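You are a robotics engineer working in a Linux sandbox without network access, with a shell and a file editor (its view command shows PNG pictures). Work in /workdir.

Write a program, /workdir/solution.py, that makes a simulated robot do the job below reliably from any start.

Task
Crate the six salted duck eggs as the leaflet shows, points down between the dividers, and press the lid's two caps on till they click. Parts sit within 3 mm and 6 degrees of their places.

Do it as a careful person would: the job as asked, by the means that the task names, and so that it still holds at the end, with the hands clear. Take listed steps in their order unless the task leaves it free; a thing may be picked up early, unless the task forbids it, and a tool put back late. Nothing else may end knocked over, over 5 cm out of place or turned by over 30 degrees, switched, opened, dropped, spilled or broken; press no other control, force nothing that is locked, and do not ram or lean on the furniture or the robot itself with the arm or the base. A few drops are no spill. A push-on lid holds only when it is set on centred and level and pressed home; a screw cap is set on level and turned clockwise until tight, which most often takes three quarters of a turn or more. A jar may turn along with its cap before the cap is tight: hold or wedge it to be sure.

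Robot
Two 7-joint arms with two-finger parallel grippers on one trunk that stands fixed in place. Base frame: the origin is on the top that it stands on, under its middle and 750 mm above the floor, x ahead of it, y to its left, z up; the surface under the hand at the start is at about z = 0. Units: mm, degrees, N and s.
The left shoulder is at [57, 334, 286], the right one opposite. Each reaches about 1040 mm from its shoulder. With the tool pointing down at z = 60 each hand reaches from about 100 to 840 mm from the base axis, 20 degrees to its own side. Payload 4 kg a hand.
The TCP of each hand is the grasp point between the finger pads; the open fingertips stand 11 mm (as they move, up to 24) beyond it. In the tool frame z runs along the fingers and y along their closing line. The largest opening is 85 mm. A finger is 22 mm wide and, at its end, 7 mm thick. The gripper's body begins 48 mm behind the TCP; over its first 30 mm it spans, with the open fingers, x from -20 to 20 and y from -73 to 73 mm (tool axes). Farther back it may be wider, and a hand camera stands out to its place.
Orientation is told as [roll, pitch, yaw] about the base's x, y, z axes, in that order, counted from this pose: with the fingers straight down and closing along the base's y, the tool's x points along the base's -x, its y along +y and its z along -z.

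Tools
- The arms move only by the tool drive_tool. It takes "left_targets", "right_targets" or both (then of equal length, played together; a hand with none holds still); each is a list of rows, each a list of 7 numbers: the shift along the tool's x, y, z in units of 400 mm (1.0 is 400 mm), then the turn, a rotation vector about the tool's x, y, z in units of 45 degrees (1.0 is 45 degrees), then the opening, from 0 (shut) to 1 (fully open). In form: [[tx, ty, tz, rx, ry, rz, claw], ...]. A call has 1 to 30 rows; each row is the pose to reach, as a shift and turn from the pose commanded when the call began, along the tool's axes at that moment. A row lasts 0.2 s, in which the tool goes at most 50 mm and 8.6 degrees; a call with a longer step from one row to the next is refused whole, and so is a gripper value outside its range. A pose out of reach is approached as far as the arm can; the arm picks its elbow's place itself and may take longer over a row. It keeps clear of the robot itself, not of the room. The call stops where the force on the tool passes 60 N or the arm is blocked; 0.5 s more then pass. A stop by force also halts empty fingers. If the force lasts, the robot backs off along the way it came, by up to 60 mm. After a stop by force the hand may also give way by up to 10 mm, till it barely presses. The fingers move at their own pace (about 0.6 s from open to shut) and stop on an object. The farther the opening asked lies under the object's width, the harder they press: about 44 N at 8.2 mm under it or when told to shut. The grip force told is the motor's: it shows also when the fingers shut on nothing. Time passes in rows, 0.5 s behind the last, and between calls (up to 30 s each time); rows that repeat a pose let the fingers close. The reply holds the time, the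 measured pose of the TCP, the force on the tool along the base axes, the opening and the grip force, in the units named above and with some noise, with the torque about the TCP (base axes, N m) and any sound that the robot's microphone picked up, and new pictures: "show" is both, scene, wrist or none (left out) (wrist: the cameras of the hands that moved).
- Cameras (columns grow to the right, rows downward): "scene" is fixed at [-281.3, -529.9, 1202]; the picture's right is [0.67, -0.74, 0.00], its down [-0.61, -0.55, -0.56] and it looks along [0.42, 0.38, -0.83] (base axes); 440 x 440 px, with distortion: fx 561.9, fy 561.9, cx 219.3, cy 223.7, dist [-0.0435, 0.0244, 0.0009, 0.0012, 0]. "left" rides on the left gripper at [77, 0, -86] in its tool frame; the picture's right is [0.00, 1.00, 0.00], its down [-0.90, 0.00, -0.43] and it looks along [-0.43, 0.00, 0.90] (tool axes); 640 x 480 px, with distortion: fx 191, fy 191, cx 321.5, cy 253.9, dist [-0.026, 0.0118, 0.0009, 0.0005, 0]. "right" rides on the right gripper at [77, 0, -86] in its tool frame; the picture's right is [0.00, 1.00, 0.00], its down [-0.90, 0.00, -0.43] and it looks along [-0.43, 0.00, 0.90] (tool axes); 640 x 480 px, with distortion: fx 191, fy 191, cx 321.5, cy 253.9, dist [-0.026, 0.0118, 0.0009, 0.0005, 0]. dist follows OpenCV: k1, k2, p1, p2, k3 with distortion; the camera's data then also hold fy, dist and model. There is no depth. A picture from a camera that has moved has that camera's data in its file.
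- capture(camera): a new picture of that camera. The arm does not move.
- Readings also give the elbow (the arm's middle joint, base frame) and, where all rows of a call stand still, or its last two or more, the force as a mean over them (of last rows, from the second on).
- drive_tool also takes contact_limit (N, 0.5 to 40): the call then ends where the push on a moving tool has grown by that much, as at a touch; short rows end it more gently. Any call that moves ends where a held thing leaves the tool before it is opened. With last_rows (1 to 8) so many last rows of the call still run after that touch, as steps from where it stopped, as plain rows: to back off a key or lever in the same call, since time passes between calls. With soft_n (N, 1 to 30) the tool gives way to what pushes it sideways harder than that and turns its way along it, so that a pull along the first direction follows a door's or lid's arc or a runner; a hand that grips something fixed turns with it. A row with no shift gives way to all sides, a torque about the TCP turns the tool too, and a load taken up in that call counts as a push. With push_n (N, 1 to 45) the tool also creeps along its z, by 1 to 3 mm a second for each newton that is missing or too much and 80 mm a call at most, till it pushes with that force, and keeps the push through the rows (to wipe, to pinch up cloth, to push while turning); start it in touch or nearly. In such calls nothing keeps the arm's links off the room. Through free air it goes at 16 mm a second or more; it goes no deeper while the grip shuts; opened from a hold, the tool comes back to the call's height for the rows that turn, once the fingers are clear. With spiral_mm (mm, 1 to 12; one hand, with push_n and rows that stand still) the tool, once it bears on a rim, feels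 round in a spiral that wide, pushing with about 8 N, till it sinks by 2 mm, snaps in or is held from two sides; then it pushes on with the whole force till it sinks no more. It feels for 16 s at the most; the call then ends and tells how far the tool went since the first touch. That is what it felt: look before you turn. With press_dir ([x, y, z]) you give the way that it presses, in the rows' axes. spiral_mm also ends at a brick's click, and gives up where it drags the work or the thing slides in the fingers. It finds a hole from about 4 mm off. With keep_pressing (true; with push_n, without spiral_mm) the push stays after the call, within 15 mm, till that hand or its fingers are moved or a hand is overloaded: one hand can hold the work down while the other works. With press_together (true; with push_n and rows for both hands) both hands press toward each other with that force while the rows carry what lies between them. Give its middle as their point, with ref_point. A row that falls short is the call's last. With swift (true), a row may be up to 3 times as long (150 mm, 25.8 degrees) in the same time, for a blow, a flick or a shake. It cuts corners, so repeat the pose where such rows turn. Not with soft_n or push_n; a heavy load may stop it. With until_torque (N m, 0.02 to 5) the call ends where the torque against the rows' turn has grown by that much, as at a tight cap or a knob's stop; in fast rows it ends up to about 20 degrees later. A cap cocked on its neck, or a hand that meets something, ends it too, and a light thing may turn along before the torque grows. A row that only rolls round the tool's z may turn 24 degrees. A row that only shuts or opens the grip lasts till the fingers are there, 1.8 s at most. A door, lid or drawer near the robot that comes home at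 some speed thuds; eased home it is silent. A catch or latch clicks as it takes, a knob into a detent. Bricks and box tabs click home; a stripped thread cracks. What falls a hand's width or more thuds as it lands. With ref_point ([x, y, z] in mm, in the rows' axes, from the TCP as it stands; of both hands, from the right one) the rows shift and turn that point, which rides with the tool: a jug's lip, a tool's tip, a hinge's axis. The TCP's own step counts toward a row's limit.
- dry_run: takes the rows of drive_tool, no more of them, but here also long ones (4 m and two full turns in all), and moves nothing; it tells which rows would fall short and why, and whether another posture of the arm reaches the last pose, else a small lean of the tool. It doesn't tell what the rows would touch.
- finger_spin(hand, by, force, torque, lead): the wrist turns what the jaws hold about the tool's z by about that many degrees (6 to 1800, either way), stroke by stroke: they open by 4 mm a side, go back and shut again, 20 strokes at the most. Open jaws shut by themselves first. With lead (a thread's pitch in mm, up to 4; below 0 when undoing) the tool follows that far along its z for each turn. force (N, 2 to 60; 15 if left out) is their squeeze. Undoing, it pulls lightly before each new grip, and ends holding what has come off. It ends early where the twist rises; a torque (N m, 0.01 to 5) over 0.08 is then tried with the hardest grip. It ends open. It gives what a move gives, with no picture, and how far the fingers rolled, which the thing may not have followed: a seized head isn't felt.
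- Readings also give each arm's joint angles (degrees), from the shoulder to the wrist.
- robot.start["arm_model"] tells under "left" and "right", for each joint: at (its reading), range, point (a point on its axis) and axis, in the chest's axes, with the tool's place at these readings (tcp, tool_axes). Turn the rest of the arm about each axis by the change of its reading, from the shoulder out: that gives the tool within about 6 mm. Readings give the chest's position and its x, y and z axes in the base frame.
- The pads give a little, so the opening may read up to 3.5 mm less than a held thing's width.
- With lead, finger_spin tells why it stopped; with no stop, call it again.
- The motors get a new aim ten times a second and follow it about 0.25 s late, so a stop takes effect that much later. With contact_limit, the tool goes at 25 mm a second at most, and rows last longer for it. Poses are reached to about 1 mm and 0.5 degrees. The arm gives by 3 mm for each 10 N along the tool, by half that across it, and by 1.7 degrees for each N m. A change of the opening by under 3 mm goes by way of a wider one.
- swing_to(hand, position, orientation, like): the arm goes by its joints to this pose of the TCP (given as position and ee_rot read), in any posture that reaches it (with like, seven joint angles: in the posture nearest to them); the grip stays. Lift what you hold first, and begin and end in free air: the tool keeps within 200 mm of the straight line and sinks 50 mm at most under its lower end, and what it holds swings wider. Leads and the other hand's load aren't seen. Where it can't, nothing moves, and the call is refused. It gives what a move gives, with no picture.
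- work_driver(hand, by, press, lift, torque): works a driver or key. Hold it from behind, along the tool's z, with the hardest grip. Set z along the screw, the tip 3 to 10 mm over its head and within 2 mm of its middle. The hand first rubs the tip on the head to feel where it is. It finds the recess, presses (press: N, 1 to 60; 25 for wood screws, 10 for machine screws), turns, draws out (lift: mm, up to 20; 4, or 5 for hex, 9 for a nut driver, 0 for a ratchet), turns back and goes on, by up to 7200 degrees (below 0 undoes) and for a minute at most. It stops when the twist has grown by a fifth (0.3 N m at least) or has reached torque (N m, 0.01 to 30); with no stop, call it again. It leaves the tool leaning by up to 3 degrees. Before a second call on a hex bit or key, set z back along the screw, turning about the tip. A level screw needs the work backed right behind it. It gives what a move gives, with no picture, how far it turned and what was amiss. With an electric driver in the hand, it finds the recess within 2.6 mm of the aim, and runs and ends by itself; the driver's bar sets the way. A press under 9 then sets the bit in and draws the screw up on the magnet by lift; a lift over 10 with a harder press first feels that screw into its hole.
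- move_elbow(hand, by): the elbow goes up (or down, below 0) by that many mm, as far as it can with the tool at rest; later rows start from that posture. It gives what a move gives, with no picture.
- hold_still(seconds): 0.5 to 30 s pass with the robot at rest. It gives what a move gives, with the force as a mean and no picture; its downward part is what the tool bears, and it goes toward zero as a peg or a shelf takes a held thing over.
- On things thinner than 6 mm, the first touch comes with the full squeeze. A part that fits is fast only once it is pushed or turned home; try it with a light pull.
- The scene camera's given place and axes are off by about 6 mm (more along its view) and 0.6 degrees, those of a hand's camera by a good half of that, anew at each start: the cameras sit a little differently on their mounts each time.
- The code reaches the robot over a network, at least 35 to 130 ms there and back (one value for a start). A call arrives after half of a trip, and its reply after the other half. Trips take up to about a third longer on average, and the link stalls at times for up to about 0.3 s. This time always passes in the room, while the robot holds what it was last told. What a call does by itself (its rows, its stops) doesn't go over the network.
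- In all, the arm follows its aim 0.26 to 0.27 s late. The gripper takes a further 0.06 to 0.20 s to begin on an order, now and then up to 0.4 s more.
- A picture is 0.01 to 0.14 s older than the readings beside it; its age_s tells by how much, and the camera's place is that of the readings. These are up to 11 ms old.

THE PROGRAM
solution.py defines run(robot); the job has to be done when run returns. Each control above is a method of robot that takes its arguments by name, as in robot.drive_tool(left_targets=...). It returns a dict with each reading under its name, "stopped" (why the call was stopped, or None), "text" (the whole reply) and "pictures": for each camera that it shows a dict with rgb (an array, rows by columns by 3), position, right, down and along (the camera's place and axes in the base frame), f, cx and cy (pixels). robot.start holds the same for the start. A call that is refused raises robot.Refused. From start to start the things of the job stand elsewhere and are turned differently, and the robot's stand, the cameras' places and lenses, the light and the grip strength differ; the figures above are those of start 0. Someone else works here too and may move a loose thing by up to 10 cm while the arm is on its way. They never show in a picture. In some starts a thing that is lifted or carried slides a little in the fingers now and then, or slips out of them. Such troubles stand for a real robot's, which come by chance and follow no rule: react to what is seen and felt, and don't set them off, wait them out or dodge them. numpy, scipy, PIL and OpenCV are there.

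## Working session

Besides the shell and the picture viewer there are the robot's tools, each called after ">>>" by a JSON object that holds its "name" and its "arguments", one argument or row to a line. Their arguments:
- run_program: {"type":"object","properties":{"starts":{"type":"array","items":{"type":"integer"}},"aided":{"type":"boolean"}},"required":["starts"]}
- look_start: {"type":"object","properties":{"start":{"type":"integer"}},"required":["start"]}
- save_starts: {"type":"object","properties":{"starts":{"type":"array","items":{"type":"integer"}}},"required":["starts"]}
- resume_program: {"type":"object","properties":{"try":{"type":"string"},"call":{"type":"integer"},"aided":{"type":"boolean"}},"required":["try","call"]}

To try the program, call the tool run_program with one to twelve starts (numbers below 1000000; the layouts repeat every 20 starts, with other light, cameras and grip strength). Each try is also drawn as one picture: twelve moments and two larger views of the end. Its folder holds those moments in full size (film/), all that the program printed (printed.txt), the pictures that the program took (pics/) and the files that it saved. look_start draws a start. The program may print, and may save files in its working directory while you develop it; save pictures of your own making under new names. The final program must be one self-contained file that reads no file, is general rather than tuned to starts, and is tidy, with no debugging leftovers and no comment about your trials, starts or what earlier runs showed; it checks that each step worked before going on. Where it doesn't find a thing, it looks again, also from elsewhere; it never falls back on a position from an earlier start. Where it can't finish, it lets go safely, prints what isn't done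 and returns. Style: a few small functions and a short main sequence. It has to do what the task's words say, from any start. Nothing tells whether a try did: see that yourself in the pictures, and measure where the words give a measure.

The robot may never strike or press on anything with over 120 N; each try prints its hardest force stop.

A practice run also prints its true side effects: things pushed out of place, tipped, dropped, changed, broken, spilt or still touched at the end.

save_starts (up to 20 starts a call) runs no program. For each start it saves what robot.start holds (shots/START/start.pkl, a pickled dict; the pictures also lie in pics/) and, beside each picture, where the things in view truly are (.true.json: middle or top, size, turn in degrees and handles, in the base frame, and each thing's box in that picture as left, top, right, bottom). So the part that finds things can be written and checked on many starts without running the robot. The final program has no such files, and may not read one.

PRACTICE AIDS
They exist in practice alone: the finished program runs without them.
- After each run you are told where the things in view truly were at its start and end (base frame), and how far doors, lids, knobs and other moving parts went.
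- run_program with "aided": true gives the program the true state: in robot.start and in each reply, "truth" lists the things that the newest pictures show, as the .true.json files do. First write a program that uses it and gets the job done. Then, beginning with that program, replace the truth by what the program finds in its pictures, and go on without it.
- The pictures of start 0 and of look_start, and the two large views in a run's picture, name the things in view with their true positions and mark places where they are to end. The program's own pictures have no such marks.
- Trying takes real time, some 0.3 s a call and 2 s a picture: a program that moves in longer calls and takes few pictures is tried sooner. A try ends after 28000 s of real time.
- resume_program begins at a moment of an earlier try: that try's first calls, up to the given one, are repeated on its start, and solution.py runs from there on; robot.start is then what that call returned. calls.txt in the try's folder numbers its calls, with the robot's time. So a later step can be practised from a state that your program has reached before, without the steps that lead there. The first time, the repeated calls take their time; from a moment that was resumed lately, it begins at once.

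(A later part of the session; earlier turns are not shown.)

>>> {"name": "run_program", "arguments": {
  "starts": [112,113,114,115,116,117,118,119,125,131,126,130]
}}

```text
start 112: the program ran to its end; ended at 689 s after 380 calls; force stops 0; side effects: none; picture: runs/034_start112/film.png
truly, at the start (base frame, mm): egg crate middle [273.0, -49.0, 51.0], turned 21.0 degrees; salted duck egg middle [276.0, 271.0, 40.0], turned -89.0 degrees; salted duck egg middle [278.0, 171.0, 40.0], turned -89.0 degrees; salted duck egg middle [361.0, 273.0, 40.0], turned -89.0 degrees; salted duck egg middle [363.0, 173.0, 40.0], turned -89.0 degrees; salted duck egg middle [446.0, 274.0, 40.0], turned -89.0 degrees; salted duck egg middle [448.0, 174.0, 40.0], turned -89.0 degrees; long divider middle [298.0, -321.0, 29.0], turned -90.0 degrees; short divider middle [243.0, -295.0, 29.0], turned 0.0 degrees; short divider middle [243.0, -427.0, 29.0], turned 0.0 degrees; slatted lid middle [443.0, -361.0, 43.0], turned -90.0 degrees; post cap middle [293.0, -446.0, 18.0], turned -90.0 degrees; post cap middle [338.0, -471.0, 18.0], turned -90.0 degrees; egg crate leaflet middle [646.0, -41.0, 133.0], turned -90.0 degrees; crate parts board middle [373.0, -361.0, 15.0], turned -90.0 degrees; egg board middle [377.0, 223.0, 15.0], turned -89.0 degrees
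truly, at the end (base frame, mm): egg crate middle [272.0, -51.0, 51.0], turned 21.0 degrees; salted duck egg middle [336.0, -58.0, 43.0], turned -99.0 degrees; salted duck egg middle [282.0, -79.0, 44.0], turned -173.0 degrees; salted duck egg middle [228.0, -100.0, 43.0], turned -103.0 degrees; salted duck egg middle [315.0, -3.0, 44.0], turned -80.0 degrees; salted duck egg middle [261.0, -24.0, 43.0], turned -99.0 degrees; salted duck egg middle [207.0, -44.0, 43.0], turned 171.0 degrees; long divider middle [272.0, -51.0, 30.0], turned 21.0 degrees; short divider middle [299.0, -41.0, 30.0], turned 21.0 degrees; short divider middle [244.0, -61.0, 30.0], turned 21.0 degrees; slatted lid middle [271.0, -51.0, 76.0], turned 21.0 degrees; post cap middle [363.0, -16.0, 98.0], turned -144.0 degrees; post cap middle [180.0, -86.0, 98.0], turned 6.0 degrees; crate parts board middle [372.0, -361.0, 15.0], turned -90.0 degrees; egg board middle [378.0, 225.0, 15.0], turned -89.0 degrees; egg crate leaflet middle [646.0, -41.0, 133.0], turned -90.0 degrees
The crate is packed and both caps have clicked.

start 113: the program ran to its end; ended at 688 s after 398 calls; force stops 0; side effects: none; picture: runs/034_start113/film.png
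truly, at the start (base frame, mm): egg crate middle [270.0, 79.0, 51.0], turned -84.0 degrees; salted duck egg middle [213.0, 390.0, 40.0], turned -85.0 degrees; salted duck egg middle [221.0, 291.0, 40.0], turned -85.0 degrees; salted duck egg middle [298.0, 397.0, 40.0], turned -85.0 degrees; salted duck egg middle [306.0, 297.0, 40.0], turned -85.0 degrees; salted duck egg middle [383.0, 404.0, 40.0], turned -85.0 degrees; salted duck egg middle [390.0, 304.0, 40.0], turned -85.0 degrees; long divider middle [227.0, -221.0, 29.0], turned -88.0 degrees; short divider middle [171.0, -198.0, 29.0], turned 2.0 degrees; short divider middle [176.0, -329.0, 29.0], turned 2.0 degrees; slatted lid middle [374.0, -256.0, 43.0], turned -88.0 degrees; post cap middle [208.0, -353.0, 18.0], turned 60.0 degrees; post cap middle [273.0, -370.0, 18.0], turned -88.0 degrees; egg crate leaflet middle [596.0, 59.0, 133.0], turned -90.0 degrees; egg board middle [317.0, 348.0, 15.0], turned -86.0 degrees; crate parts board middle [304.0, -259.0, 15.0], turned -88.0 degrees
truly, at the end (base frame, mm): egg crate middle [270.0, 80.0, 51.0], turned -84.0 degrees; salted duck egg middle [213.0, 390.0, 40.0], turned -85.0 degrees; salted duck egg middle [221.0, 291.0, 40.0], turned -85.0 degrees; salted duck egg middle [298.0, 397.0, 40.0], turned -85.0 degrees; salted duck egg middle [306.0, 297.0, 40.0], turned -85.0 degrees; salted duck egg middle [383.0, 404.0, 40.0], turned -85.0 degrees; salted duck egg middle [390.0, 304.0, 40.0], turned -85.0 degrees; long divider middle [270.0, 80.0, 30.0], turned -84.0 degrees; short divider middle [266.0, 108.0, 30.0], turned 96.0 degrees; short divider middle [182.0, -329.0, 22.0], turned -172.0 degrees; slatted lid middle [395.0, -258.0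, 43.0], turned -88.0 degrees; post cap middle [213.0, -354.0, 18.0], turned 60.0 degrees; post cap middle [277.0, -371.0, 18.0], turned -88.0 degrees; egg board middle [317.0, 348.0, 15.0], turned -86.0 degrees; crate parts board middle [308.0, -260.0, 15.0], turned -88.0 degrees; egg crate leaflet middle [596.0, 59.0, 133.0], turned -90.0 degrees
Stopped: no short divider lies where it can be picked up. Not done: short divider, egg, egg, egg, egg, egg, egg, lid, cap, cap

start 114: the program ran to its end; ended at 1182 s after 624 calls; force stops 0; side effects: none; picture: runs/034_start114/film.png
truly, at the start (base frame, mm): egg crate middle [261.0, -53.0, 51.0], turned -112.0 degrees; salted duck egg middle [225.0, 300.0, 40.0], turned -92.0 degrees; salted duck egg middle [221.0, 200.0, 40.0], turned -92.0 degrees; salted duck egg middle [310.0, 297.0, 40.0], turned -92.0 degrees; salted duck egg middle [306.0, 197.0, 40.0], turned -92.0 degrees; salted duck egg middle [395.0, 294.0, 40.0], turned -92.0 degrees; salted duck egg middle [391.0, 194.0, 40.0], turned -92.0 degrees; long divider middle [250.0, -320.0, 29.0], turned -92.0 degrees; short divider middle [195.0, -292.0, 29.0], turned -2.0 degrees; short divider middle [192.0, -424.0, 29.0], turned -2.0 degrees; slatted lid middle [393.0, -364.0, 43.0], turned -92.0 degrees; post cap middle [241.0, -444.0, 18.0], turned -92.0 degrees; post cap middle [299.0, -475.0, 18.0], turned -93.0 degrees; egg crate leaflet middle [596.0, -41.0, 133.0], turned -90.0 degrees; crate parts board middle [324.0, -362.0, 15.0], turned -92.0 degrees; egg board middle [323.0, 246.0, 15.0], turned -92.0 degrees
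truly, at the end (base frame, mm): egg crate middle [260.0, -52.0, 51.0], turned -112.0 degrees; salted duck egg middle [266.0, -117.0, 43.0], turned -110.0 degrees; salted duck egg middle [287.0, -64.0, 43.0], turned -52.0 degrees; salted duck egg middle [211.0, -95.0, 43.0], turned -22.0 degrees; salted duck egg middle [309.0, -10.0, 44.0], turned -129.0 degrees; salted duck egg middle [233.0, -41.0, 43.0], turned 128.0 degrees; salted duck egg middle [254.0, 12.0, 43.0], turned -53.0 degrees; long divider middle [260.0, -52.0, 30.0], turned -112.0 degrees; short divider middle [271.0, -25.0, 30.0], turned -112.0 degrees; short divider middle [250.0, -79.0, 30.0], turned -112.0 degrees; slatted lid middle [260.0, -52.0, 76.0], turned 68.0 degrees; post cap middle [297.0, 39.0, 98.0], turned -82.0 degrees; post cap middle [224.0, -143.0, 98.0], turned -11.0 degrees; crate parts board middle [324.0, -362.0, 15.0], turned -92.0 degrees; egg board middle [323.0, 246.0, 15.0], turned -92.0 degrees; egg crate leaflet middle [596.0, -41.0, 133.0], turned -90.0 degrees
The crate is packed and both caps have clicked.

start 115: the program ran to its end; ended at 701 s after 404 calls; force stops 0; side effects: none; picture: runs/034_start115/film.png
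truly, at the start (base frame, mm): egg crate middle [297.0, 49.0, 51.0], turned -116.0 degrees; salted duck egg middle [274.0, 401.0, 40.0], turned -93.0 degrees; salted duck egg middle [270.0, 301.0, 40.0], turned -93.0 degrees; salted duck egg middle [359.0, 397.0, 40.0], turned -93.0 degrees; salted duck egg middle [355.0, 297.0, 40.0], turned -93.0 degrees; salted duck egg middle [444.0, 393.0, 40.0], turned -93.0 degrees; salted duck egg middle [439.0, 293.0, 40.0], turned -93.0 degrees; long divider middle [273.0, -219.0, 29.0], turned -86.0 degrees; short divider middle [216.0, -198.0, 29.0], turned 4.0 degrees; short divider middle [226.0, -329.0, 29.0], turned 4.0 degrees; slatted lid middle [420.0, -248.0, 43.0], turned -86.0 degrees; post cap middle [277.0, -344.0, 18.0], turned -86.0 degrees; post cap middle [324.0, -366.0, 18.0], turned -86.0 degrees; egg board middle [372.0, 346.0, 15.0], turned -93.0 degrees; egg crate leaflet middle [647.0, 91.0, 133.0], turned -91.0 degrees; crate parts board middle [351.0, -253.0, 15.0], turned -86.0 degrees
truly, at the end (base frame, mm): egg crate middle [297.0, 49.0, 51.0], turned -116.0 degrees; salted duck egg middle [324.0, 37.0, 44.0], turned -50.0 degrees; salted duck egg middle [299.0, -16.0, 43.0], turned -147.0 degrees; salted duck egg middle [245.0, 10.0, 43.0], turned -175.0 degrees; salted duck egg middle [348.0, 89.0, 44.0], turned -164.0 degrees; salted duck egg middle [296.0, 114.0, 43.0], turned -88.0 degrees; salted duck egg middle [271.0, 62.0, 44.0], turned -75.0 degrees; long divider middle [297.0, 50.0, 30.0], turned -116.0 degrees; short divider middle [285.0, 23.0, 30.0], turned 64.0 degrees; short divider middle [310.0, 76.0, 30.0], turned 64.0 degrees; slatted lid middle [297.0, 50.0, 76.0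], turned -116.0 degrees; post cap middle [340.0, 138.0, 98.0], turned -141.0 degrees; post cap middle [255.0, -39.0, 98.0], turned -143.0 degrees; crate parts board middle [350.0, -253.0, 15.0], turned -85.0 degrees; egg board middle [373.0, 345.0, 15.0], turned -93.0 degrees; folded yellow t-shirt middle [242.0, -680.0, 31.0], turned -89.0 degrees
The crate is packed and both caps have clicked.

start 116: the program ran to its end; ended at 680 s after 411 calls; force stops 0; side effects: none; picture: runs/034_start116/film.png
truly, at the start (base frame, mm): egg crate middle [348.0, 11.0, 51.0], turned -79.0 degrees; salted duck egg middle [265.0, 324.0, 40.0], turned -86.0 degrees; salted duck egg middle [271.0, 225.0, 40.0], turned -86.0 degrees; salted duck egg middle [350.0, 330.0, 40.0], turned -86.0 degrees; salted duck egg middle [356.0, 230.0, 40.0], turned -86.0 degrees; salted duck egg middle [435.0, 335.0, 40.0], turned -86.0 degrees; salted duck egg middle [441.0, 235.0, 40.0], turned -86.0 degrees; long divider middle [287.0, -254.0, 29.0], turned -96.0 degrees; short divider middle [236.0, -222.0, 29.0], turned -6.0 degrees; short divider middle [221.0, -353.0, 29.0], turned -6.0 degrees; slatted lid middle [427.0, -311.0, 43.0], turned -96.0 degrees; post cap middle [268.0, -378.0, 18.0], turned -96.0 degrees; post cap middle [309.0, -416.0, 18.0], turned -29.0 degrees; egg crate leaflet middle [646.0, 9.0, 133.0], turned -90.0 degrees; egg board middle [368.0, 281.0, 15.0], turned -86.0 degrees; crate parts board middle [357.0, -303.0, 15.0], turned -96.0 degrees
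truly, at the end (base frame, mm): egg crate middle [346.0, 11.0, 51.0], turned -79.0 degrees; salted duck egg middle [386.0, -40.0, 43.0], turned -108.0 degrees; salted duck egg middle [329.0, -52.0, 44.0], turned 34.0 degrees; salted duck egg middle [375.0, 16.0, 43.0], turned -111.0 degrees; salted duck egg middle [317.0, 6.0, 44.0], turned -150.0 degrees; salted duck egg middle [364.0, 74.0, 44.0], turned -119.0 degrees; salted duck egg middle [306.0, 62.0, 43.0], turned 161.0 degrees; long divider middle [346.0, 12.0, 30.0], turned -79.0 degrees; short divider middle [352.0, -17.0, 30.0], turned 101.0 degrees; short divider middle [341.0, 40.0, 30.0], turned -79.0 degrees; slatted lid middle [346.0, 11.0, 76.0], turned -79.0 degrees; post cap middle [327.0, 107.0, 98.0], turned -160.0 degrees; post cap middle [365.0, -85.0, 98.0], turned -80.0 degrees; crate parts board middle [357.0, -303.0, 15.0], turned -97.0 degrees; egg board middle [367.0, 281.0, 15.0], turned -87.0 degrees; egg crate leaflet middle [646.0, 9.0, 133.0], turned -90.0 degrees
The crate is packed and both caps have clicked.

start 117: the program ran to its end; ended at 1508 s after 696 calls; force stops 0; side effects: none; picture: runs/034_start117/film.png
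truly, at the start (base frame, mm): egg crate middle [265.0, 133.0, 51.0], turned -113.0 degrees; salted duck egg middle [213.0, 459.0, 40.0], turned -82.0 degrees; salted duck egg middle [227.0, 360.0, 40.0], turned -82.0 degrees; salted duck egg middle [297.0, 471.0, 40.0], turned -82.0 degrees; salted duck egg middle [311.0, 372.0, 40.0], turned -82.0 degrees; salted duck egg middle [381.0, 482.0, 40.0], turned -82.0 degrees; salted duck egg middle [395.0, 383.0, 40.0], turned -82.0 degrees; long divider middle [245.0, -117.0, 29.0], turned -88.0 degrees; short divider middle [189.0, -93.0, 29.0], turned 2.0 degrees; short divider middle [193.0, -225.0, 29.0], turned 2.0 degrees; slatted lid middle [391.0, -153.0, 43.0], turned -88.0 degrees; post cap middle [243.0, -242.0, 18.0], turned -88.0 degrees; post cap middle [289.0, -266.0, 18.0], turned -88.0 degrees; egg board middle [319.0, 423.0, 15.0], turned -82.0 degrees; egg crate leaflet middle [595.0, 159.0, 133.0], turned -90.0 degrees; crate parts board middle [321.0, -155.0, 15.0], turned -88.0 degrees
truly, at the end (base frame, mm): egg crate middle [330.0, 135.0, 51.0], turned -114.0 degrees; salted duck egg middle [356.0, 123.0, 44.0], turned -10.0 degrees; salted duck egg middle [333.0, 70.0, 43.0], turned 155.0 degrees; salted duck egg middle [279.0, 93.0, 43.0], turned -175.0 degrees; salted duck egg middle [380.0, 176.0, 44.0], turned -31.0 degrees; salted duck egg middle [326.0, 199.0, 43.0], turned -87.0 degrees; salted duck egg middle [302.0, 146.0, 44.0], turned -89.0 degrees; long divider middle [330.0, 135.0, 30.0], turned -114.0 degrees; short divider middle [318.0, 109.0, 30.0], turned 66.0 degrees; short divider middle [341.0, 161.0, 30.0], turned 66.0 degrees; slatted lid middle [329.0, 134.0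, 76.0], turned -114.0 degrees; post cap middle [287.0, -253.0, 19.0], turned -172.0 degrees; post cap middle [290.0, 45.0, 98.0], turned -68.0 degrees; egg board middle [319.0, 422.0, 15.0], turned -82.0 degrees; crate parts board middle [320.0, -155.0, 15.0], turned -88.0 degrees; egg crate leaflet middle [595.0, 159.0, 133.0], turned -90.0 degrees
Stopped: the cap is not where it was expected. Not done: cap

start 118: the program ran to its end; ended at 664 s after 392 calls; force stops 0; side effects: none; picture: runs/034_start118/film.png
truly, at the start (base frame, mm): egg crate middle [293.0, 21.0, 51.0], turned -73.0 degrees; salted duck egg middle [270.0, 340.0, 40.0], turned -94.0 degrees; salted duck egg middle [262.0, 240.0, 40.0], turned -94.0 degrees; salted duck egg middle [355.0, 334.0, 40.0], turned -94.0 degrees; salted duck egg middle [347.0, 234.0, 40.0], turned -94.0 degrees; salted duck egg middle [439.0, 328.0, 40.0], turned -94.0 degrees; salted duck egg middle [432.0, 228.0, 40.0], turned -94.0 degrees; long divider middle [294.0, -262.0, 29.0], turned -87.0 degrees; short divider middle [238.0, -239.0, 29.0], turned 3.0 degrees; short divider middle [245.0, -371.0, 29.0], turned 3.0 degrees; slatted lid middle [441.0, -294.0, 43.0], turned -87.0 degrees; post cap middle [296.0, -387.0, 18.0], turned -87.0 degrees; post cap middle [343.0, -410.0, 18.0], turned -87.0 degrees; crate parts board middle [371.0, -298.0, 15.0], turned -87.0 degrees; egg crate leaflet middle [646.0, 9.0, 133.0], turned -90.0 degrees; egg board middle [366.0, 283.0, 15.0], turned -94.0 degrees
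truly, at the end (base frame, mm): egg crate middle [287.0, 16.0, 51.0], turned -72.0 degrees; salted duck egg middle [333.0, -31.0, 44.0], turned -95.0 degrees; salted duck egg middle [277.0, -49.0, 43.0], turned 168.0 degrees; salted duck egg middle [316.0, 25.0, 44.0], turned -122.0 degrees; salted duck egg middle [259.0, 7.0, 43.0], turned 167.0 degrees; salted duck egg middle [298.0, 80.0, 44.0], turned -122.0 degrees; salted duck egg middle [242.0, 62.0, 43.0], turned 168.0 degrees; long divider middle [288.0, 16.0, 30.0], turned -72.0 degrees; short divider middle [297.0, -12.0, 30.0], turned 108.0 degrees; short divider middle [279.0, 43.0, 30.0], turned 107.0 degrees; slatted lid middle [287.0, 16.0, 76.0], turned -72.0 degrees; post cap middle [258.0, 109.0, 98.0], turned -129.0 degrees; post cap middle [317.0, -78.0, 98.0], turned -24.0 degrees; egg board middle [365.0, 282.0, 15.0], turned -94.0 degrees; crate parts board middle [372.0, -298.0, 15.0], turned -87.0 degrees; egg crate leaflet middle [646.0, 9.0, 133.0], turned -90.0 degrees
The crate is packed and both caps have clicked.

start 119: the program ran to its end; ended at 696 s after 425 calls; force stops 0; side effects: none; picture: runs/034_start119/film.png
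truly, at the start (base frame, mm): egg crate middle [288.0, -26.0, 51.0], turned -95.0 degrees; salted duck egg middle [273.0, 326.0, 40.0], turned -94.0 degrees; salted duck egg middle [267.0, 226.0, 40.0], turned -94.0 degrees; salted duck egg middle [358.0, 321.0, 40.0], turned -94.0 degrees; salted duck egg middle [352.0, 221.0, 40.0], turned -94.0 degrees; salted duck egg middle [443.0, 315.0, 40.0], turned -94.0 degrees; salted duck egg middle [436.0, 216.0, 40.0], turned -94.0 degrees; long divider middle [305.0, -255.0, 29.0], turned -90.0 degrees; short divider middle [250.0, -229.0, 29.0], turned 0.0 degrees; short divider middle [250.0, -361.0, 29.0], turned 0.0 degrees; slatted lid middle [450.0, -295.0, 43.0], turned -90.0 degrees; post cap middle [300.0, -380.0, 18.0], turned -90.0 degrees; post cap middle [344.0, -391.0, 18.0], turned 3.0 degrees; egg crate leaflet middle [646.0, 9.0, 133.0], turned -90.0 degrees; crate parts board middle [380.0, -295.0, 15.0], turned -90.0 degrees; egg board middle [370.0, 270.0, 15.0], turned -94.0 degrees
truly, at the end (base frame, mm): egg crate middle [285.0, -27.0, 51.0], turned -93.0 degrees; salted duck egg middle [311.0, -86.0, 43.0], turned -126.0 degrees; salted duck egg middle [253.0, -83.0, 44.0], turned 5.0 degrees; salted duck egg middle [315.0, -28.0, 43.0], turned -151.0 degrees; salted duck egg middle [256.0, -25.0, 43.0], turned 147.0 degrees; salted duck egg middle [318.0, 29.0, 44.0], turned -144.0 degrees; salted duck egg middle [259.0, 33.0, 43.0], turned 147.0 degrees; long divider middle [286.0, -27.0, 30.0], turned 87.0 degrees; short divider middle [284.0, -56.0, 30.0], turned 87.0 degrees; short divider middle [287.0, 2.0, 30.0], turned 87.0 degrees; slatted lid middle [285.0, -27.0, 76.0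], turned -93.0 degrees; post cap middle [291.0, 71.0, 98.0], turned -137.0 degrees; post cap middle [280.0, -125.0, 98.0], turned 60.0 degrees; crate parts board middle [381.0, -295.0, 15.0], turned -90.0 degrees; egg board middle [370.0, 268.0, 15.0], turned -94.0 degrees; egg crate leaflet middle [646.0, 9.0, 133.0], turned -90.0 degrees
The crate is packed and both caps have clicked.

start 125: the program ran to its end; ended at 675 s after 377 calls; force stops 0; side effects: none; picture: runs/034_start125/film.png
truly, at the start (base frame, mm): egg crate middle [291.0, 125.0, 51.0], turned -73.0 degrees; salted duck egg middle [230.0, 465.0, 40.0], turned -90.0 degrees; salted duck egg middle [230.0, 365.0, 40.0], turned -90.0 degrees; salted duck egg middle [315.0, 465.0, 40.0], turned -90.0 degrees; salted duck egg middle [315.0, 365.0, 40.0], turned -90.0 degrees; salted duck egg middle [400.0, 465.0, 40.0], turned -90.0 degrees; salted duck egg middle [400.0, 365.0, 40.0], turned -90.0 degrees; long divider middle [243.0, -123.0, 29.0], turned -89.0 degrees; short divider middle [188.0, -97.0, 29.0], turned 1.0 degrees; short divider middle [190.0, -229.0, 29.0], turned 1.0 degrees; slatted lid middle [389.0, -160.0, 43.0], turned -89.0 degrees; post cap middle [240.0, -248.0, 18.0], turned -89.0 degrees; post cap middle [299.0, -278.0, 18.0], turned -156.0 degrees; egg crate leaflet middle [595.0, 159.0, 133.0], turned -90.0 degrees; crate parts board middle [319.0, -161.0, 15.0], turned -89.0 degrees; egg board middle [330.0, 415.0, 15.0], turned -90.0 degrees
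truly, at the end (base frame, mm): egg crate middle [291.0, 126.0, 51.0], turned -72.0 degrees; salted duck egg middle [280.0, 62.0, 44.0], turned 63.0 degrees; salted duck egg middle [337.0, 80.0, 44.0], turned -86.0 degrees; salted duck egg middle [263.0, 117.0, 44.0], turned 115.0 degrees; salted duck egg middle [319.0, 135.0, 43.0], turned 108.0 degrees; salted duck egg middle [245.0, 173.0, 43.0], turned -44.0 degrees; salted duck egg middle [301.0, 190.0, 44.0], turned -118.0 degrees; long divider middle [291.0, 126.0, 30.0], turned -72.0 degrees; short divider middle [300.0, 98.0, 30.0], turned 108.0 degrees; short divider middle [282.0, 154.0, 30.0], turned 108.0 degrees; slatted lid middle [291.0, 127.0, 76.0], turned -72.0 degrees; post cap middle [261.0, 220.0, 98.0], turned 170.0 degrees; post cap middle [321.0, 33.0, 98.0], turned 113.0 degrees; egg board middle [330.0, 416.0, 15.0], turned -90.0 degrees; crate parts board middle [318.0, -161.0, 15.0], turned -89.0 degrees; egg crate leaflet middle [595.0, 159.0, 133.0], turned -90.0 degrees
The crate is packed and both caps have clicked.

start 131: the program ran to its end; ended at 684 s after 409 calls; force stops 0; side effects: asin knob0 is still touched; picture: runs/034_start131/film.png
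truly, at the start (base frame, mm): egg crate middle [236.0, 51.0, 51.0], turned -90.0 degrees; salted duck egg middle [219.0, 378.0, 40.0], turned -88.0 degrees; salted duck egg middle [223.0, 278.0, 40.0], turned -88.0 degrees; salted duck egg middle [304.0, 381.0, 40.0], turned -88.0 degrees; salted duck egg middle [308.0, 281.0, 40.0], turned -88.0 degrees; salted duck egg middle [389.0, 384.0, 40.0], turned -88.0 degrees; salted duck egg middle [393.0, 284.0, 40.0], turned -88.0 degrees; long divider middle [239.0, -196.0, 29.0], turned -88.0 degrees; short divider middle [183.0, -172.0, 29.0], turned 2.0 degrees; short divider middle [188.0, -304.0, 29.0], turned 2.0 degrees; slatted lid middle [386.0, -230.0, 43.0], turned -88.0 degrees; post cap middle [239.0, -321.0, 18.0], turned -88.0 degrees; post cap middle [293.0, -315.0, 18.0], turned 129.0 degrees; egg crate leaflet middle [598.0, 72.0, 133.0], turned -90.0 degrees; crate parts board middle [316.0, -233.0, 15.0], turned -88.0 degrees; egg board middle [321.0, 332.0, 15.0], turned -88.0 degrees
truly, at the end (base frame, mm): egg crate middle [235.0, 51.0, 51.0], turned -91.0 degrees; salted duck egg middle [264.0, -8.0, 44.0], turned -103.0 degrees; salted duck egg middle [205.0, -7.0, 43.0], turned -29.0 degrees; salted duck egg middle [264.0, 51.0, 44.0], turned -13.0 degrees; salted duck egg middle [205.0, 51.0, 43.0], turned -91.0 degrees; salted duck egg middle [206.0, 109.0, 43.0], turned 149.0 degrees; short divider middle [236.0, 80.0, 30.0], turned 89.0 degrees; short divider middle [234.0, 21.0, 30.0], turned 89.0 degrees; slatted lid middle [235.0, 50.0, 76.0], turned -91.0 degrees; post cap middle [240.0, -322.0, 112.0], turned -88.0 degrees; crate parts board middle [317.0, -233.0, 15.0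], turned -88.0 degrees; folded yellow t-shirt middle [192.0, -680.0, 31.0], turned -89.0 degrees; folded yellow t-shirt middle [195.0, -676.0, 10.0], turned -91.0 degrees
Stopped: the left hand was stopped on its way. Not done: cap
The hands are not clear: the left hand was stopped on its way

start 126: the program ran to its end; ended at 802 s after 455 calls; force stops 0; side effects: none; picture: runs/034_start126/film.png
truly, at the start (base frame, mm): egg crate middle [294.0, 33.0, 51.0], turned -98.0 degrees; salted duck egg middle [219.0, 358.0, 40.0], turned -92.0 degrees; salted duck egg middle [216.0, 258.0, 40.0], turned -92.0 degrees; salted duck egg middle [304.0, 355.0, 40.0], turned -92.0 degrees; salted duck egg middle [301.0, 255.0, 40.0], turned -92.0 degrees; salted duck egg middle [389.0, 352.0, 40.0], turned -92.0 degrees; salted duck egg middle [386.0, 252.0, 40.0], turned -92.0 degrees; long divider middle [221.0, -272.0, 29.0], turned -87.0 degrees; short divider middle [165.0, -249.0, 29.0], turned 3.0 degrees; short divider middle [171.0, -381.0, 29.0], turned 3.0 degrees; slatted lid middle [368.0, -305.0, 43.0], turned -87.0 degrees; post cap middle [222.0, -397.0, 18.0], turned -87.0 degrees; post cap middle [268.0, -420.0, 18.0], turned -87.0 degrees; egg crate leaflet middle [596.0, 9.0, 133.0], turned -90.0 degrees; crate parts board middle [298.0, -308.0, 15.0], turned -87.0 degrees; egg board middle [318.0, 304.0, 15.0], turned -92.0 degrees
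truly, at the end (base frame, mm): egg crate middle [291.0, 35.0, 51.0], turned -98.0 degrees; salted duck egg middle [313.0, -26.0, 43.0], turned -97.0 degrees; salted duck egg middle [254.0, -18.0, 43.0], turned 22.0 degrees; salted duck egg middle [321.0, 31.0, 43.0], turned -11.0 degrees; salted duck egg middle [328.0, 89.0, 44.0], turned 5.0 degrees; salted duck egg middle [262.0, 39.0, 44.0], turned 125.0 degrees; salted duck egg middle [270.0, 97.0, 43.0], turned -38.0 degrees; long divider middle [291.0, 35.0, 30.0], turned -98.0 degrees; short divider middle [288.0, 6.0, 30.0], turned 82.0 degrees; short divider middle [295.0, 64.0, 30.0], turned -98.0 degrees; slatted lid middle [291.0, 36.0, 76.0], turned -98.0 degrees; post cap middle [304.0, 132.0, 98.0], turned -140.0 degrees; post cap middle [278.0, -62.0, 98.0], turned 130.0 degrees; crate parts board middle [298.0, -308.0, 15.0], turned -87.0 degrees; egg board middle [316.0, 306.0, 15.0], turned -92.0 degrees; egg crate leaflet middle [596.0, 9.0, 133.0], turned -90.0 degrees
The crate is packed and both caps have clicked.

start 130: the program ran to its end; ended at 592 s after 328 calls; force stops 0; side effects: none; picture: runs/034_start130/film.png
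truly, at the start (base frame, mm): egg crate middle [269.0, 26.0, 51.0], turned 9.0 degrees; salted duck egg middle [225.0, 358.0, 40.0], turned -92.0 degrees; salted duck egg middle [221.0, 258.0, 40.0], turned -92.0 degrees; salted duck egg middle [310.0, 355.0, 40.0], turned -92.0 degrees; salted duck egg middle [306.0, 255.0, 40.0], turned -92.0 degrees; salted duck egg middle [395.0, 351.0, 40.0], turned -92.0 degrees; salted duck egg middle [391.0, 252.0, 40.0], turned -92.0 degrees; long divider middle [229.0, -265.0, 29.0], turned -98.0 degrees; short divider middle [178.0, -232.0, 29.0], turned -8.0 degrees; short divider middle [161.0, -363.0, 29.0], turned -8.0 degrees; slatted lid middle [368.0, -324.0, 43.0], turned -98.0 degrees; post cap middle [208.0, -388.0, 18.0], turned -98.0 degrees; post cap middle [249.0, -419.0, 18.0], turned -98.0 degrees; egg crate leaflet middle [596.0, 3.0, 133.0], turned -91.0 degrees; crate parts board middle [298.0, -314.0, 15.0], turned -98.0 degrees; egg board middle [323.0, 304.0, 15.0], turned -92.0 degrees
truly, at the end (base frame, mm): egg crate middle [270.0, 26.0, 51.0], turned 9.0 degrees; salted duck egg middle [332.0, 5.0, 43.0], turned -36.0 degrees; salted duck egg middle [275.0, -4.0, 43.0], turned -111.0 degrees; salted duck egg middle [217.0, -13.0, 43.0], turned 99.0 degrees; salted duck egg middle [322.0, 64.0, 43.0], turned 129.0 degrees; salted duck egg middle [265.0, 55.0, 44.0], turned -135.0 degrees; salted duck egg middle [208.0, 45.0, 44.0], turned 155.0 degrees; long divider middle [269.0, 26.0, 30.0], turned 9.0 degrees; short divider middle [241.0, 21.0, 30.0], turned -171.0 degrees; short divider middle [298.0, 30.0, 30.0], turned 9.0 degrees; slatted lid middle [368.0, -324.0, 43.0], turned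 -98.0 degrees; post cap middle [208.0, -388.0, 18.0], turned -98.0 degrees; post cap middle [250.0, -419.0, 18.0], turned -98.0 degrees; egg board middle [323.0, 305.0, 15.0], turned -92.0 degrees; crate parts board middle [299.0, -314.0, 15.0], turned -98.0 degrees; egg crate leaflet middle [596.0, 3.0, 133.0], turned -91.0 degrees
Stopped: the egg is not where it was expected. Not done: egg, lid, cap, cap
```

```bash
cd /workdir; dev/S 34 | cut -c1-330 | sed -E 's/\| j1.*\| tilts/tilts/' | uniq -f1
```

```text
034_start112 tilts 11.6 3.1 11.6 1.9 10.5 2.1 1.1 1.8 0.6 | low l5:0.6 l0:0.4 r15:0.7 l0:10.0 l6:-0.1 l0:10.3 l6:0.2 l0:9.9 l5:-0.0 r0:11.1 l0:10.2 l0:11.2 r0:-0.3 r5:-2.9 r1:-4.6
034_start113 tilts  | low l0:0.4 l0:1.0 !r47:43.8
   100 drive r 205.1 {'contact_limit': 8} [236.4, 46.8, 100.9] [0.0, 47.8, -174.4]  g 4.0 39.3 j [87, 41, -15, 123, 77, 60, -161] right : row 2 (row 2: the arm would meet the robot's body; short by 5.0 mm and 2.0 degrees)
   @101 Trying again: the short divider did not go home
   108 drive r 228.4 {'contact_limit': 6} [234.8, 45.1, 156.3] [0.2, 51.0, -174.1]  g 4.0 38.8 j [60, 52, -62, 121, 82, 99, -162] right : row 5 (row 5: the arm would meet the robot's body; short by 5.0 mm and 0.0 degrees)
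   @108 Trying again: the right hand was stopped on its way
   115 drive r 258.0 {'contact_limit': 6} [235.5, 46.0, 139.3] [0.3, 50.2, -174.2]  g 4.0 38.8 j [57, 60, -69, 121, 86, 107, -164] right : row 8 (row 8: the arm would meet the robot's body; short by 4.0 mm and 0.0 degrees)
   @115 Trying again: the right hand was stopped on its way
   122 drive r 287.4 {'contact_limit': 6} [233.4, 47.2, 141.6] [0.3, 50.0, -174.0]  g 4.0 39.2 j [58, 57, -65, 121, 85, 103, -163] right : row 8 (row 8: the arm would meet the robot's body; short by 5.0 mm and 0.0 degrees)
   @137 Trying again: no short divider is to be seen
   @191 Trying again: no short divider lies where it can be picked up
   @201 Trying again: no short divider is to be seen
   @397 Stopped: no short divider lies where it can be picked up. Not done: short divider, egg, egg, e
034_start114 tilts 3.9 1.4 9.1 0.7 0.3 12.7 3.1 3.7 2.0 4.2 0.7 | low l5:0.6 r30:0.1 r20:0.5 l0:10.4 l2:-0.2 l0:10.5 l4:-0.4 l5:11.2 r0:10.1 r6:0.6 l20:10.3 l2:0.0 l0:9.8 l2:-0.1 !r3:5.4 r3:0.1 r2:-0.4 r0:-4.6
   151 drive l 298.3  [313.6, 123.7, 175.8] [-0.3, 0.3, -168.6]  g 36.2 0.0 j [78, 15, 48, 120, -15, 49, -32] heard: thud stopped in row 9 (left hand): the held thing left the tool
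   @151 Trying again: the left hand was stopped on its way
   @306 Trying again: no egg is to be seen
   @371 Trying again: the egg is not where it was expected
   @446 Trying again: the lid did not go home
   503 drive r 880.3  [264.8, -244.0, 189.8] [0.3, 0.3, 105.8]  g 16.3 0.1 j [9, -1, -12, 132, 0, 49, -96] heard: thud stopped in row 17 (right hand): the held thing left the tool
   @503 Trying again: the right hand was stopped on its way
   @511 Trying again: the cap is not where it was expected
034_start115 tilts 10.6 1.9 7.7 1.8 11.7 3.1 7.4 0.9 1.9 5.2 2.3 | low l0:0.3 r35:0.3 l1:0.9 l0:10.9 l5:-0.0 l0:9.9 l4:-0.1 r0:10.3 r6:-0.2 l10:11.4 l4:0.3 l0:10.3 l0:11.1 l3:0.1 r0:-0.9 r4:-1.3 r14:-0.5
034_start116 tilts 6.8 1.8 12.0 2.0 4.2 0.2 3.2 1.2 12.3 6.2 1.1 | low l0:0.7 l0:0.7 r41:0.0 l0:10.3 l4:-0.1 l0:10.7 l6:0.3 l0:11.1 l2:0.2 l10:10.8 l0:9.9 r5:10.0 r6:1.2 r3:-0.1 r0:0.7 r4:-0.1 r14:-1.1
   188 drive l 323.4  [356.2, 228.4, 98.2] [-0.2, 0.3, 165.2]  g 36.4 0.0 j [22, 21, 4, 128, -2, 30, -1] stopped in row 5 (left hand): the held thing left the tool
   @189 Trying again: the egg is not in the fingers
   @334 Trying again: the lid is not where it was expected
034_start117 tilts 14.4 1.2 21.5 14.2 0.8 9.7 1.3 2.1 3.2 3.6 1.0 | low r0:0.5 l0:0.8 r0:0.9 l0:10.4 l6:0.8 l15:10.3 l6:0.3 l6:-0.3 l0:10.9 l5:-0.3 l5:10.3 l20:9.8 l0:10.4 l2:-0.1 r0:0.1 l1:-1.1 !l0:14.0 !l1:14.0
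   359 drive l 617.6  [268.4, -149.7, 174.6] [-0.2, 0.5, 115.1]  g 13.7 0.2 j [44, 41, -38, 81, 26, 66, -22] heard: thud stopped in row 8 (left hand): the held thing left the tool
   @359 Trying again: the left hand was stopped on its way
   @394 Trying again: the cap is not where it was expected
   @525 Trying again: the cap did not go home
   @559 Trying again: the cap is not where it was expected
   @695 Stopped: the cap is not where it was expected. Not done: cap
034_start118 tilts 17.7 4.8 1.4 1.1 1.5 2.6 11.1 2.9 10.6 1.1 | low l0:1.3 l10:0.4 l0:-0.0 l0:10.8 l6:-0.1 l2:0.1 l0:10.5 r0:11.3 l15:10.8 l0:10.7 l6:0.4 l0:10.3 l5:-0.0 r0:0.1 r9:-0.1 r1:0.3
034_start119 tilts 11.1 2.2 4.7 1.7 5.1 1.2 10.4 1.3 10.0 0.9 9.6 0.9 | low r4:0.4 l4:0.5 l1:0.7 l0:11.8 l5:-0.3 l0:11.3 l2:0.6 r5:10.4 r2:0.1 l10:11.3 l6:-0.2 l0:10.0 l5:-0.8 l0:10.4 l5:-0.0 r1:0.9 r1:0.2 r8:-1.2
   @348 Trying again: the lid is not where it was expected
034_start125 tilts 10.1 0.7 2.9 1.5 2.8 10.6 1.7 13.2 1.1 | low r0:0.7 l1:-0.1 r0:0.1 l0:10.8 l5:0.7 l10:10.2 l10:10.7 l20:11.2 l0:10.7 l5:0.3 l5:10.0 l6:-0.9 r0:-0.2 r14:0.3 r9:-0.1
034_start126 tilts 5.3 0.8 10.5 0.4 5.3 0.3 6.5 1.0 5.3 1.2 1.2 | low l0:1.1 r25:0.5 r32:0.6 l0:10.3 l3:-0.2 l0:10.6 l5:-0.3 l5:10.9 l2:0.1 l5:11.3 l3:-0.0 l20:10.6 l3:0.0 !l20:36.3 !l20:30.4 l20:10.5 r0:0.2 r8:-0.4 r19:-1.0
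   318 drive l 529.8 {'contact_limit': 8} [318.2, -21.8, 99.3] [-0.1, 20.0, 36.9]  g 43.8 20.7 j [175, -71, 93, 105, 57, 67, 47] left : row 4 (row 4: joint 1 at its end ; short by 3.0 mm and 0.0 degrees)
   @319 Trying again: the egg did not go home
   REFUSED swing_to it found no way there; nothing moved
   @321 Trying again: it found no way there; nothing moved
   332 drive l 561.7 {'contact_limit': 8} [319.2, -22.2, 94.2] [-0.3, 20.2, 37.3]  g 43.8 20.5 j [175, -76, 88, 106, 62, 72, 43] left : row 6 (row 6: joint 1 at its end ; short by 4.0 mm and 1.0 degrees)
   @333 Trying again: the egg did not go home
   REFUSED swing_to it found no way there; nothing moved
   @348 Trying again: it found no way there; nothing moved
034_start130 tilts 4.5 0.6 4.9 1.1 11.0 2.2 1.2 1.6 | low l0:-0.1 r19:-0.2 r40:-0.0 l0:10.3 l2:-0.2 l0:11.2 l2:0.1 l5:10.7 l6:-0.3 l5:9.6 r0:11.4 l20:10.7
   287 drive l 533.3  [267.4, 239.2, 176.9] [0.4, 19.0, 48.8]  g 36.5 0.1 j [-26, 11, -33, 128, -11, 54, 131] heard: thud stopped in row 7 (left hand): the held thing left the tool
   @287 Trying again: the left hand was stopped on its way
   @311 Trying again: the egg is not where it was expected
   @326 Stopped: the egg is not where it was expected. Not done: egg, lid, cap, cap
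034_start131 tilts 3.2 12.1 2.9 13.4 4.7 0.5 2.0 2.5 7.4 3.5 0.8 | low l0:0.5 l0:0.5 r35:-0.1 l0:10.3 l0:10.6 l6:0.4 l5:10.2 l6:0.0 l2:0.2 l20:9.8 l5:10.0 r0:10.8 r4:0.1 r2:-0.2 r0:0.7 r9:-6.0
   382 drive l 657.1  [241.9, -309.0, 159.4] [-0.2, 0.0, 106.5]  g 43.0 0.0 j [77, 57, 10, 41, -8, 81, 3] left : row 19 (row 19: the arm would meet the other arm; short by 12.0 mm and 1.0 degrees)
   389 drive l 668.3  [240.6, -321.1, 130.9] [0.1, 0.1, 105.1]  g 22.4 20.0 j [76, 60, 8, 39, -7, 80, 3] left : row 2 (row 2: the arm would meet the other arm; short by 11.0 mm and 0.0 degrees)
   @389 Trying again: the left hand was stopped on its way
   390 drive l 669.1  [240.4, -321.3, 131.1] [0.1, 0.1, 105.1]  g 22.4 20.0 j [76, 60, 8, 39, -7, 80, 3] left : row 1 (row 1: the arm would meet the other arm; short by 34.0 mm and 0.0 degrees)
   @390 Trying again: the left hand was stopped on its way
   391 drive l 669.9  [240.4, -321.2, 131.0] [0.1, 0.1, 105.1]  g 22.4 19.2 j [76, 60, 8, 39, -7, 80, 3] left : row 1 (row 1: the arm would meet the other arm; short by 34.0 mm and 0.0 degrees)
   @391 Trying again: the left hand was stopped on its way
   392 drive l 670.7  [240.5, -321.2, 131.0] [0.1, 0.1, 105.1]  g 22.4 19.5 j [76, 60, 8, 39, -7, 80, 3] left : row 1 (row 1: the arm would meet the other arm; short by 35.0 mm and 0.0 degrees)
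   393 drive l 671.5  [240.4, -321.2, 131.0] [0.1, 0.1, 105.1]  g 22.4 19.5 j [76, 60, 8, 39, -7, 80, 3] left : row 1 (row 1: the arm would meet the other arm; short by 30.0 mm and 0.0 degrees)
   @393 Trying again: the left hand was stopped on its way
   394 drive l 672.2  [240.4, -321.2, 131.0] [0.1, 0.1, 105.1]  g 22.4 19.8 j [76, 60, 8, 39, -7, 80, 3] left : row 1 (row 1: the arm would meet the other arm; short by 30.0 mm and 0.0 degrees)
   @394 Trying again: the left hand was stopped on its way
   395 drive l 673.0  [240.4, -321.2, 131.0] [0.1, 0.1, 105.1]  g 22.4 19.3 j [76, 60, 8, 39, -7, 80, 3] left : row 1 (row 1: the arm would meet the other arm; short by 30.0 mm and 0.0 degrees)
   @395 Trying again: the left hand was stopped on its way
   396 drive l 673.8  [240.4, -321.2, 131.0] [0.1, 0.1, 105.1]  g 22.4 19.6 j [76, 60, 8, 39, -7, 80, 3] left : row 1 (row 1: the arm would meet the other arm; short by 29.0 mm and 0.0 degrees)
   @396 Trying again: the left hand was stopped on its way
   397 drive l 674.6  [240.5, -321.2, 131.0] [0.1, 0.1, 105.1]  g 22.4 19.8 j [76, 60, 8, 39, -7, 80, 3] left : row 1 (row 1: the arm would meet the other arm; short by 30.0 mm and 0.0 degrees)
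   @397 Trying again: the left hand was stopped on its way
   398 drive l 675.4  [240.4, -321.2, 131.0] [0.1, 0.1, 105.1]  g 22.4 19.4 j [76, 60, 8, 39, -7, 80, 3] left : row 1 (row 1: the arm would meet the other arm; short by 31.0 mm and 0.0 degrees)
   @398 Trying again: the left hand was stopped on its way
   399 drive l 676.2  [240.4, -321.2, 131.0] [0.1, 0.1, 105.1]  g 22.4 19.8 j [76, 60, 8, 39, -7, 80, 3] left : row 1 (row 1: the arm would meet the other arm; short by 30.0 mm and 0.0 degrees)
   @399 Trying again: the left hand was stopped on its way
   400 drive l 677.0  [240.4, -321.2, 131.0] [0.1, 0.1, 105.1]  g 22.4 19.7 j [76, 60, 8, 39, -7, 80, 3] left : row 1 (row 1: the arm would meet the other arm; short by 29.0 mm and 0.0 degrees)
   @400 Trying again: the left hand was stopped on its way
   401 drive l 677.8  [240.4, -321.2, 131.0] [0.1, 0.1, 105.1]  g 22.4 19.9 j [76, 60, 8, 39, -7, 80, 3] left : row 1 (row 1: the arm would meet the other arm; short by 30.0 mm and 0.0 degrees)
   @401 Trying again: the left hand was stopped on its way
   402 drive l 678.6  [240.5, -321.2, 131.0] [0.1, 0.1, 105.1]  g 22.4 19.7 j [76, 60, 8, 39, -7, 80, 3] left : row 1 (row 1: the arm would meet the other arm; short by 30.0 mm and 0.0 degrees)
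   @402 Trying again: the left hand was stopped on its way
   403 drive l 679.4  [240.4, -321.2, 131.0] [0.1, 0.1, 105.1]  g 22.4 19.5 j [76, 60, 8, 39, -7, 80, 3] left : row 1 (row 1: the arm would meet the other arm; short by 29.0 mm and 0.0 degrees)
   @403 Stopped: the left hand was stopped on its way. Not done: cap
   404 drive l 680.1  [240.4, -321.2, 131.0] [0.1, 0.1, 105.1]  g 22.4 19.6 j [76, 60, 8, 39, -7, 80, 3] left : row 1 (row 1: the arm would meet the other arm; short by 29.0 mm and 0.0 degrees)
   @404 Trying again: the left hand was stopped on its way
   405 drive l 680.9  [240.5, -321.2, 131.0] [0.1, 0.1, 105.1]  g 22.4 19.7 j [76, 60, 8, 39, -7, 80, 3] left : row 1 (row 1: the arm would meet the other arm; short by 30.0 mm and 0.0 degrees)
   @405 Trying again: the left hand was stopped on its way
   406 drive l 681.7  [240.4, -321.2, 131.0] [0.1, 0.1, 105.1]  g 22.4 19.3 j [76, 60, 8, 39, -7, 80, 3] left : row 1 (row 1: the arm would meet the other arm; short by 30.0 mm and 0.0 degrees)
   @406 Trying again: the left hand was stopped on its way
   407 drive l 682.5  [240.4, -321.2, 131.0] [0.1, 0.1, 105.1]  g 22.4 19.3 j [76, 60, 8, 39, -7, 80, 3] left : row 1 (row 1: the arm would meet the other arm; short by 28.0 mm and 0.0 degrees)
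   @407 Trying again: the left hand was stopped on its way
   408 drive l 683.3  [240.5, -321.2, 131.0] [0.1, 0.1, 105.1]  g 22.4 19.8 j [76, 60, 8, 39, -7, 80, 3] left : row 1 (row 1: the arm would meet the other arm; short by 30.0 mm and 0.0 degrees)
   @408 Trying again: the left hand was stopped on its way
   409 drive l 684.0  [240.4, -321.2, 131.0] [0.1, 0.1, 105.1]  g 22.4 19.5 j [76, 60, 8, 39, -7, 80, 3] left : row 1 (row 1: the arm would meet the other arm; short by 30.0 mm and 0.0 degrees)
   @409 The hands are not clear: the left hand was stopped on its way
```

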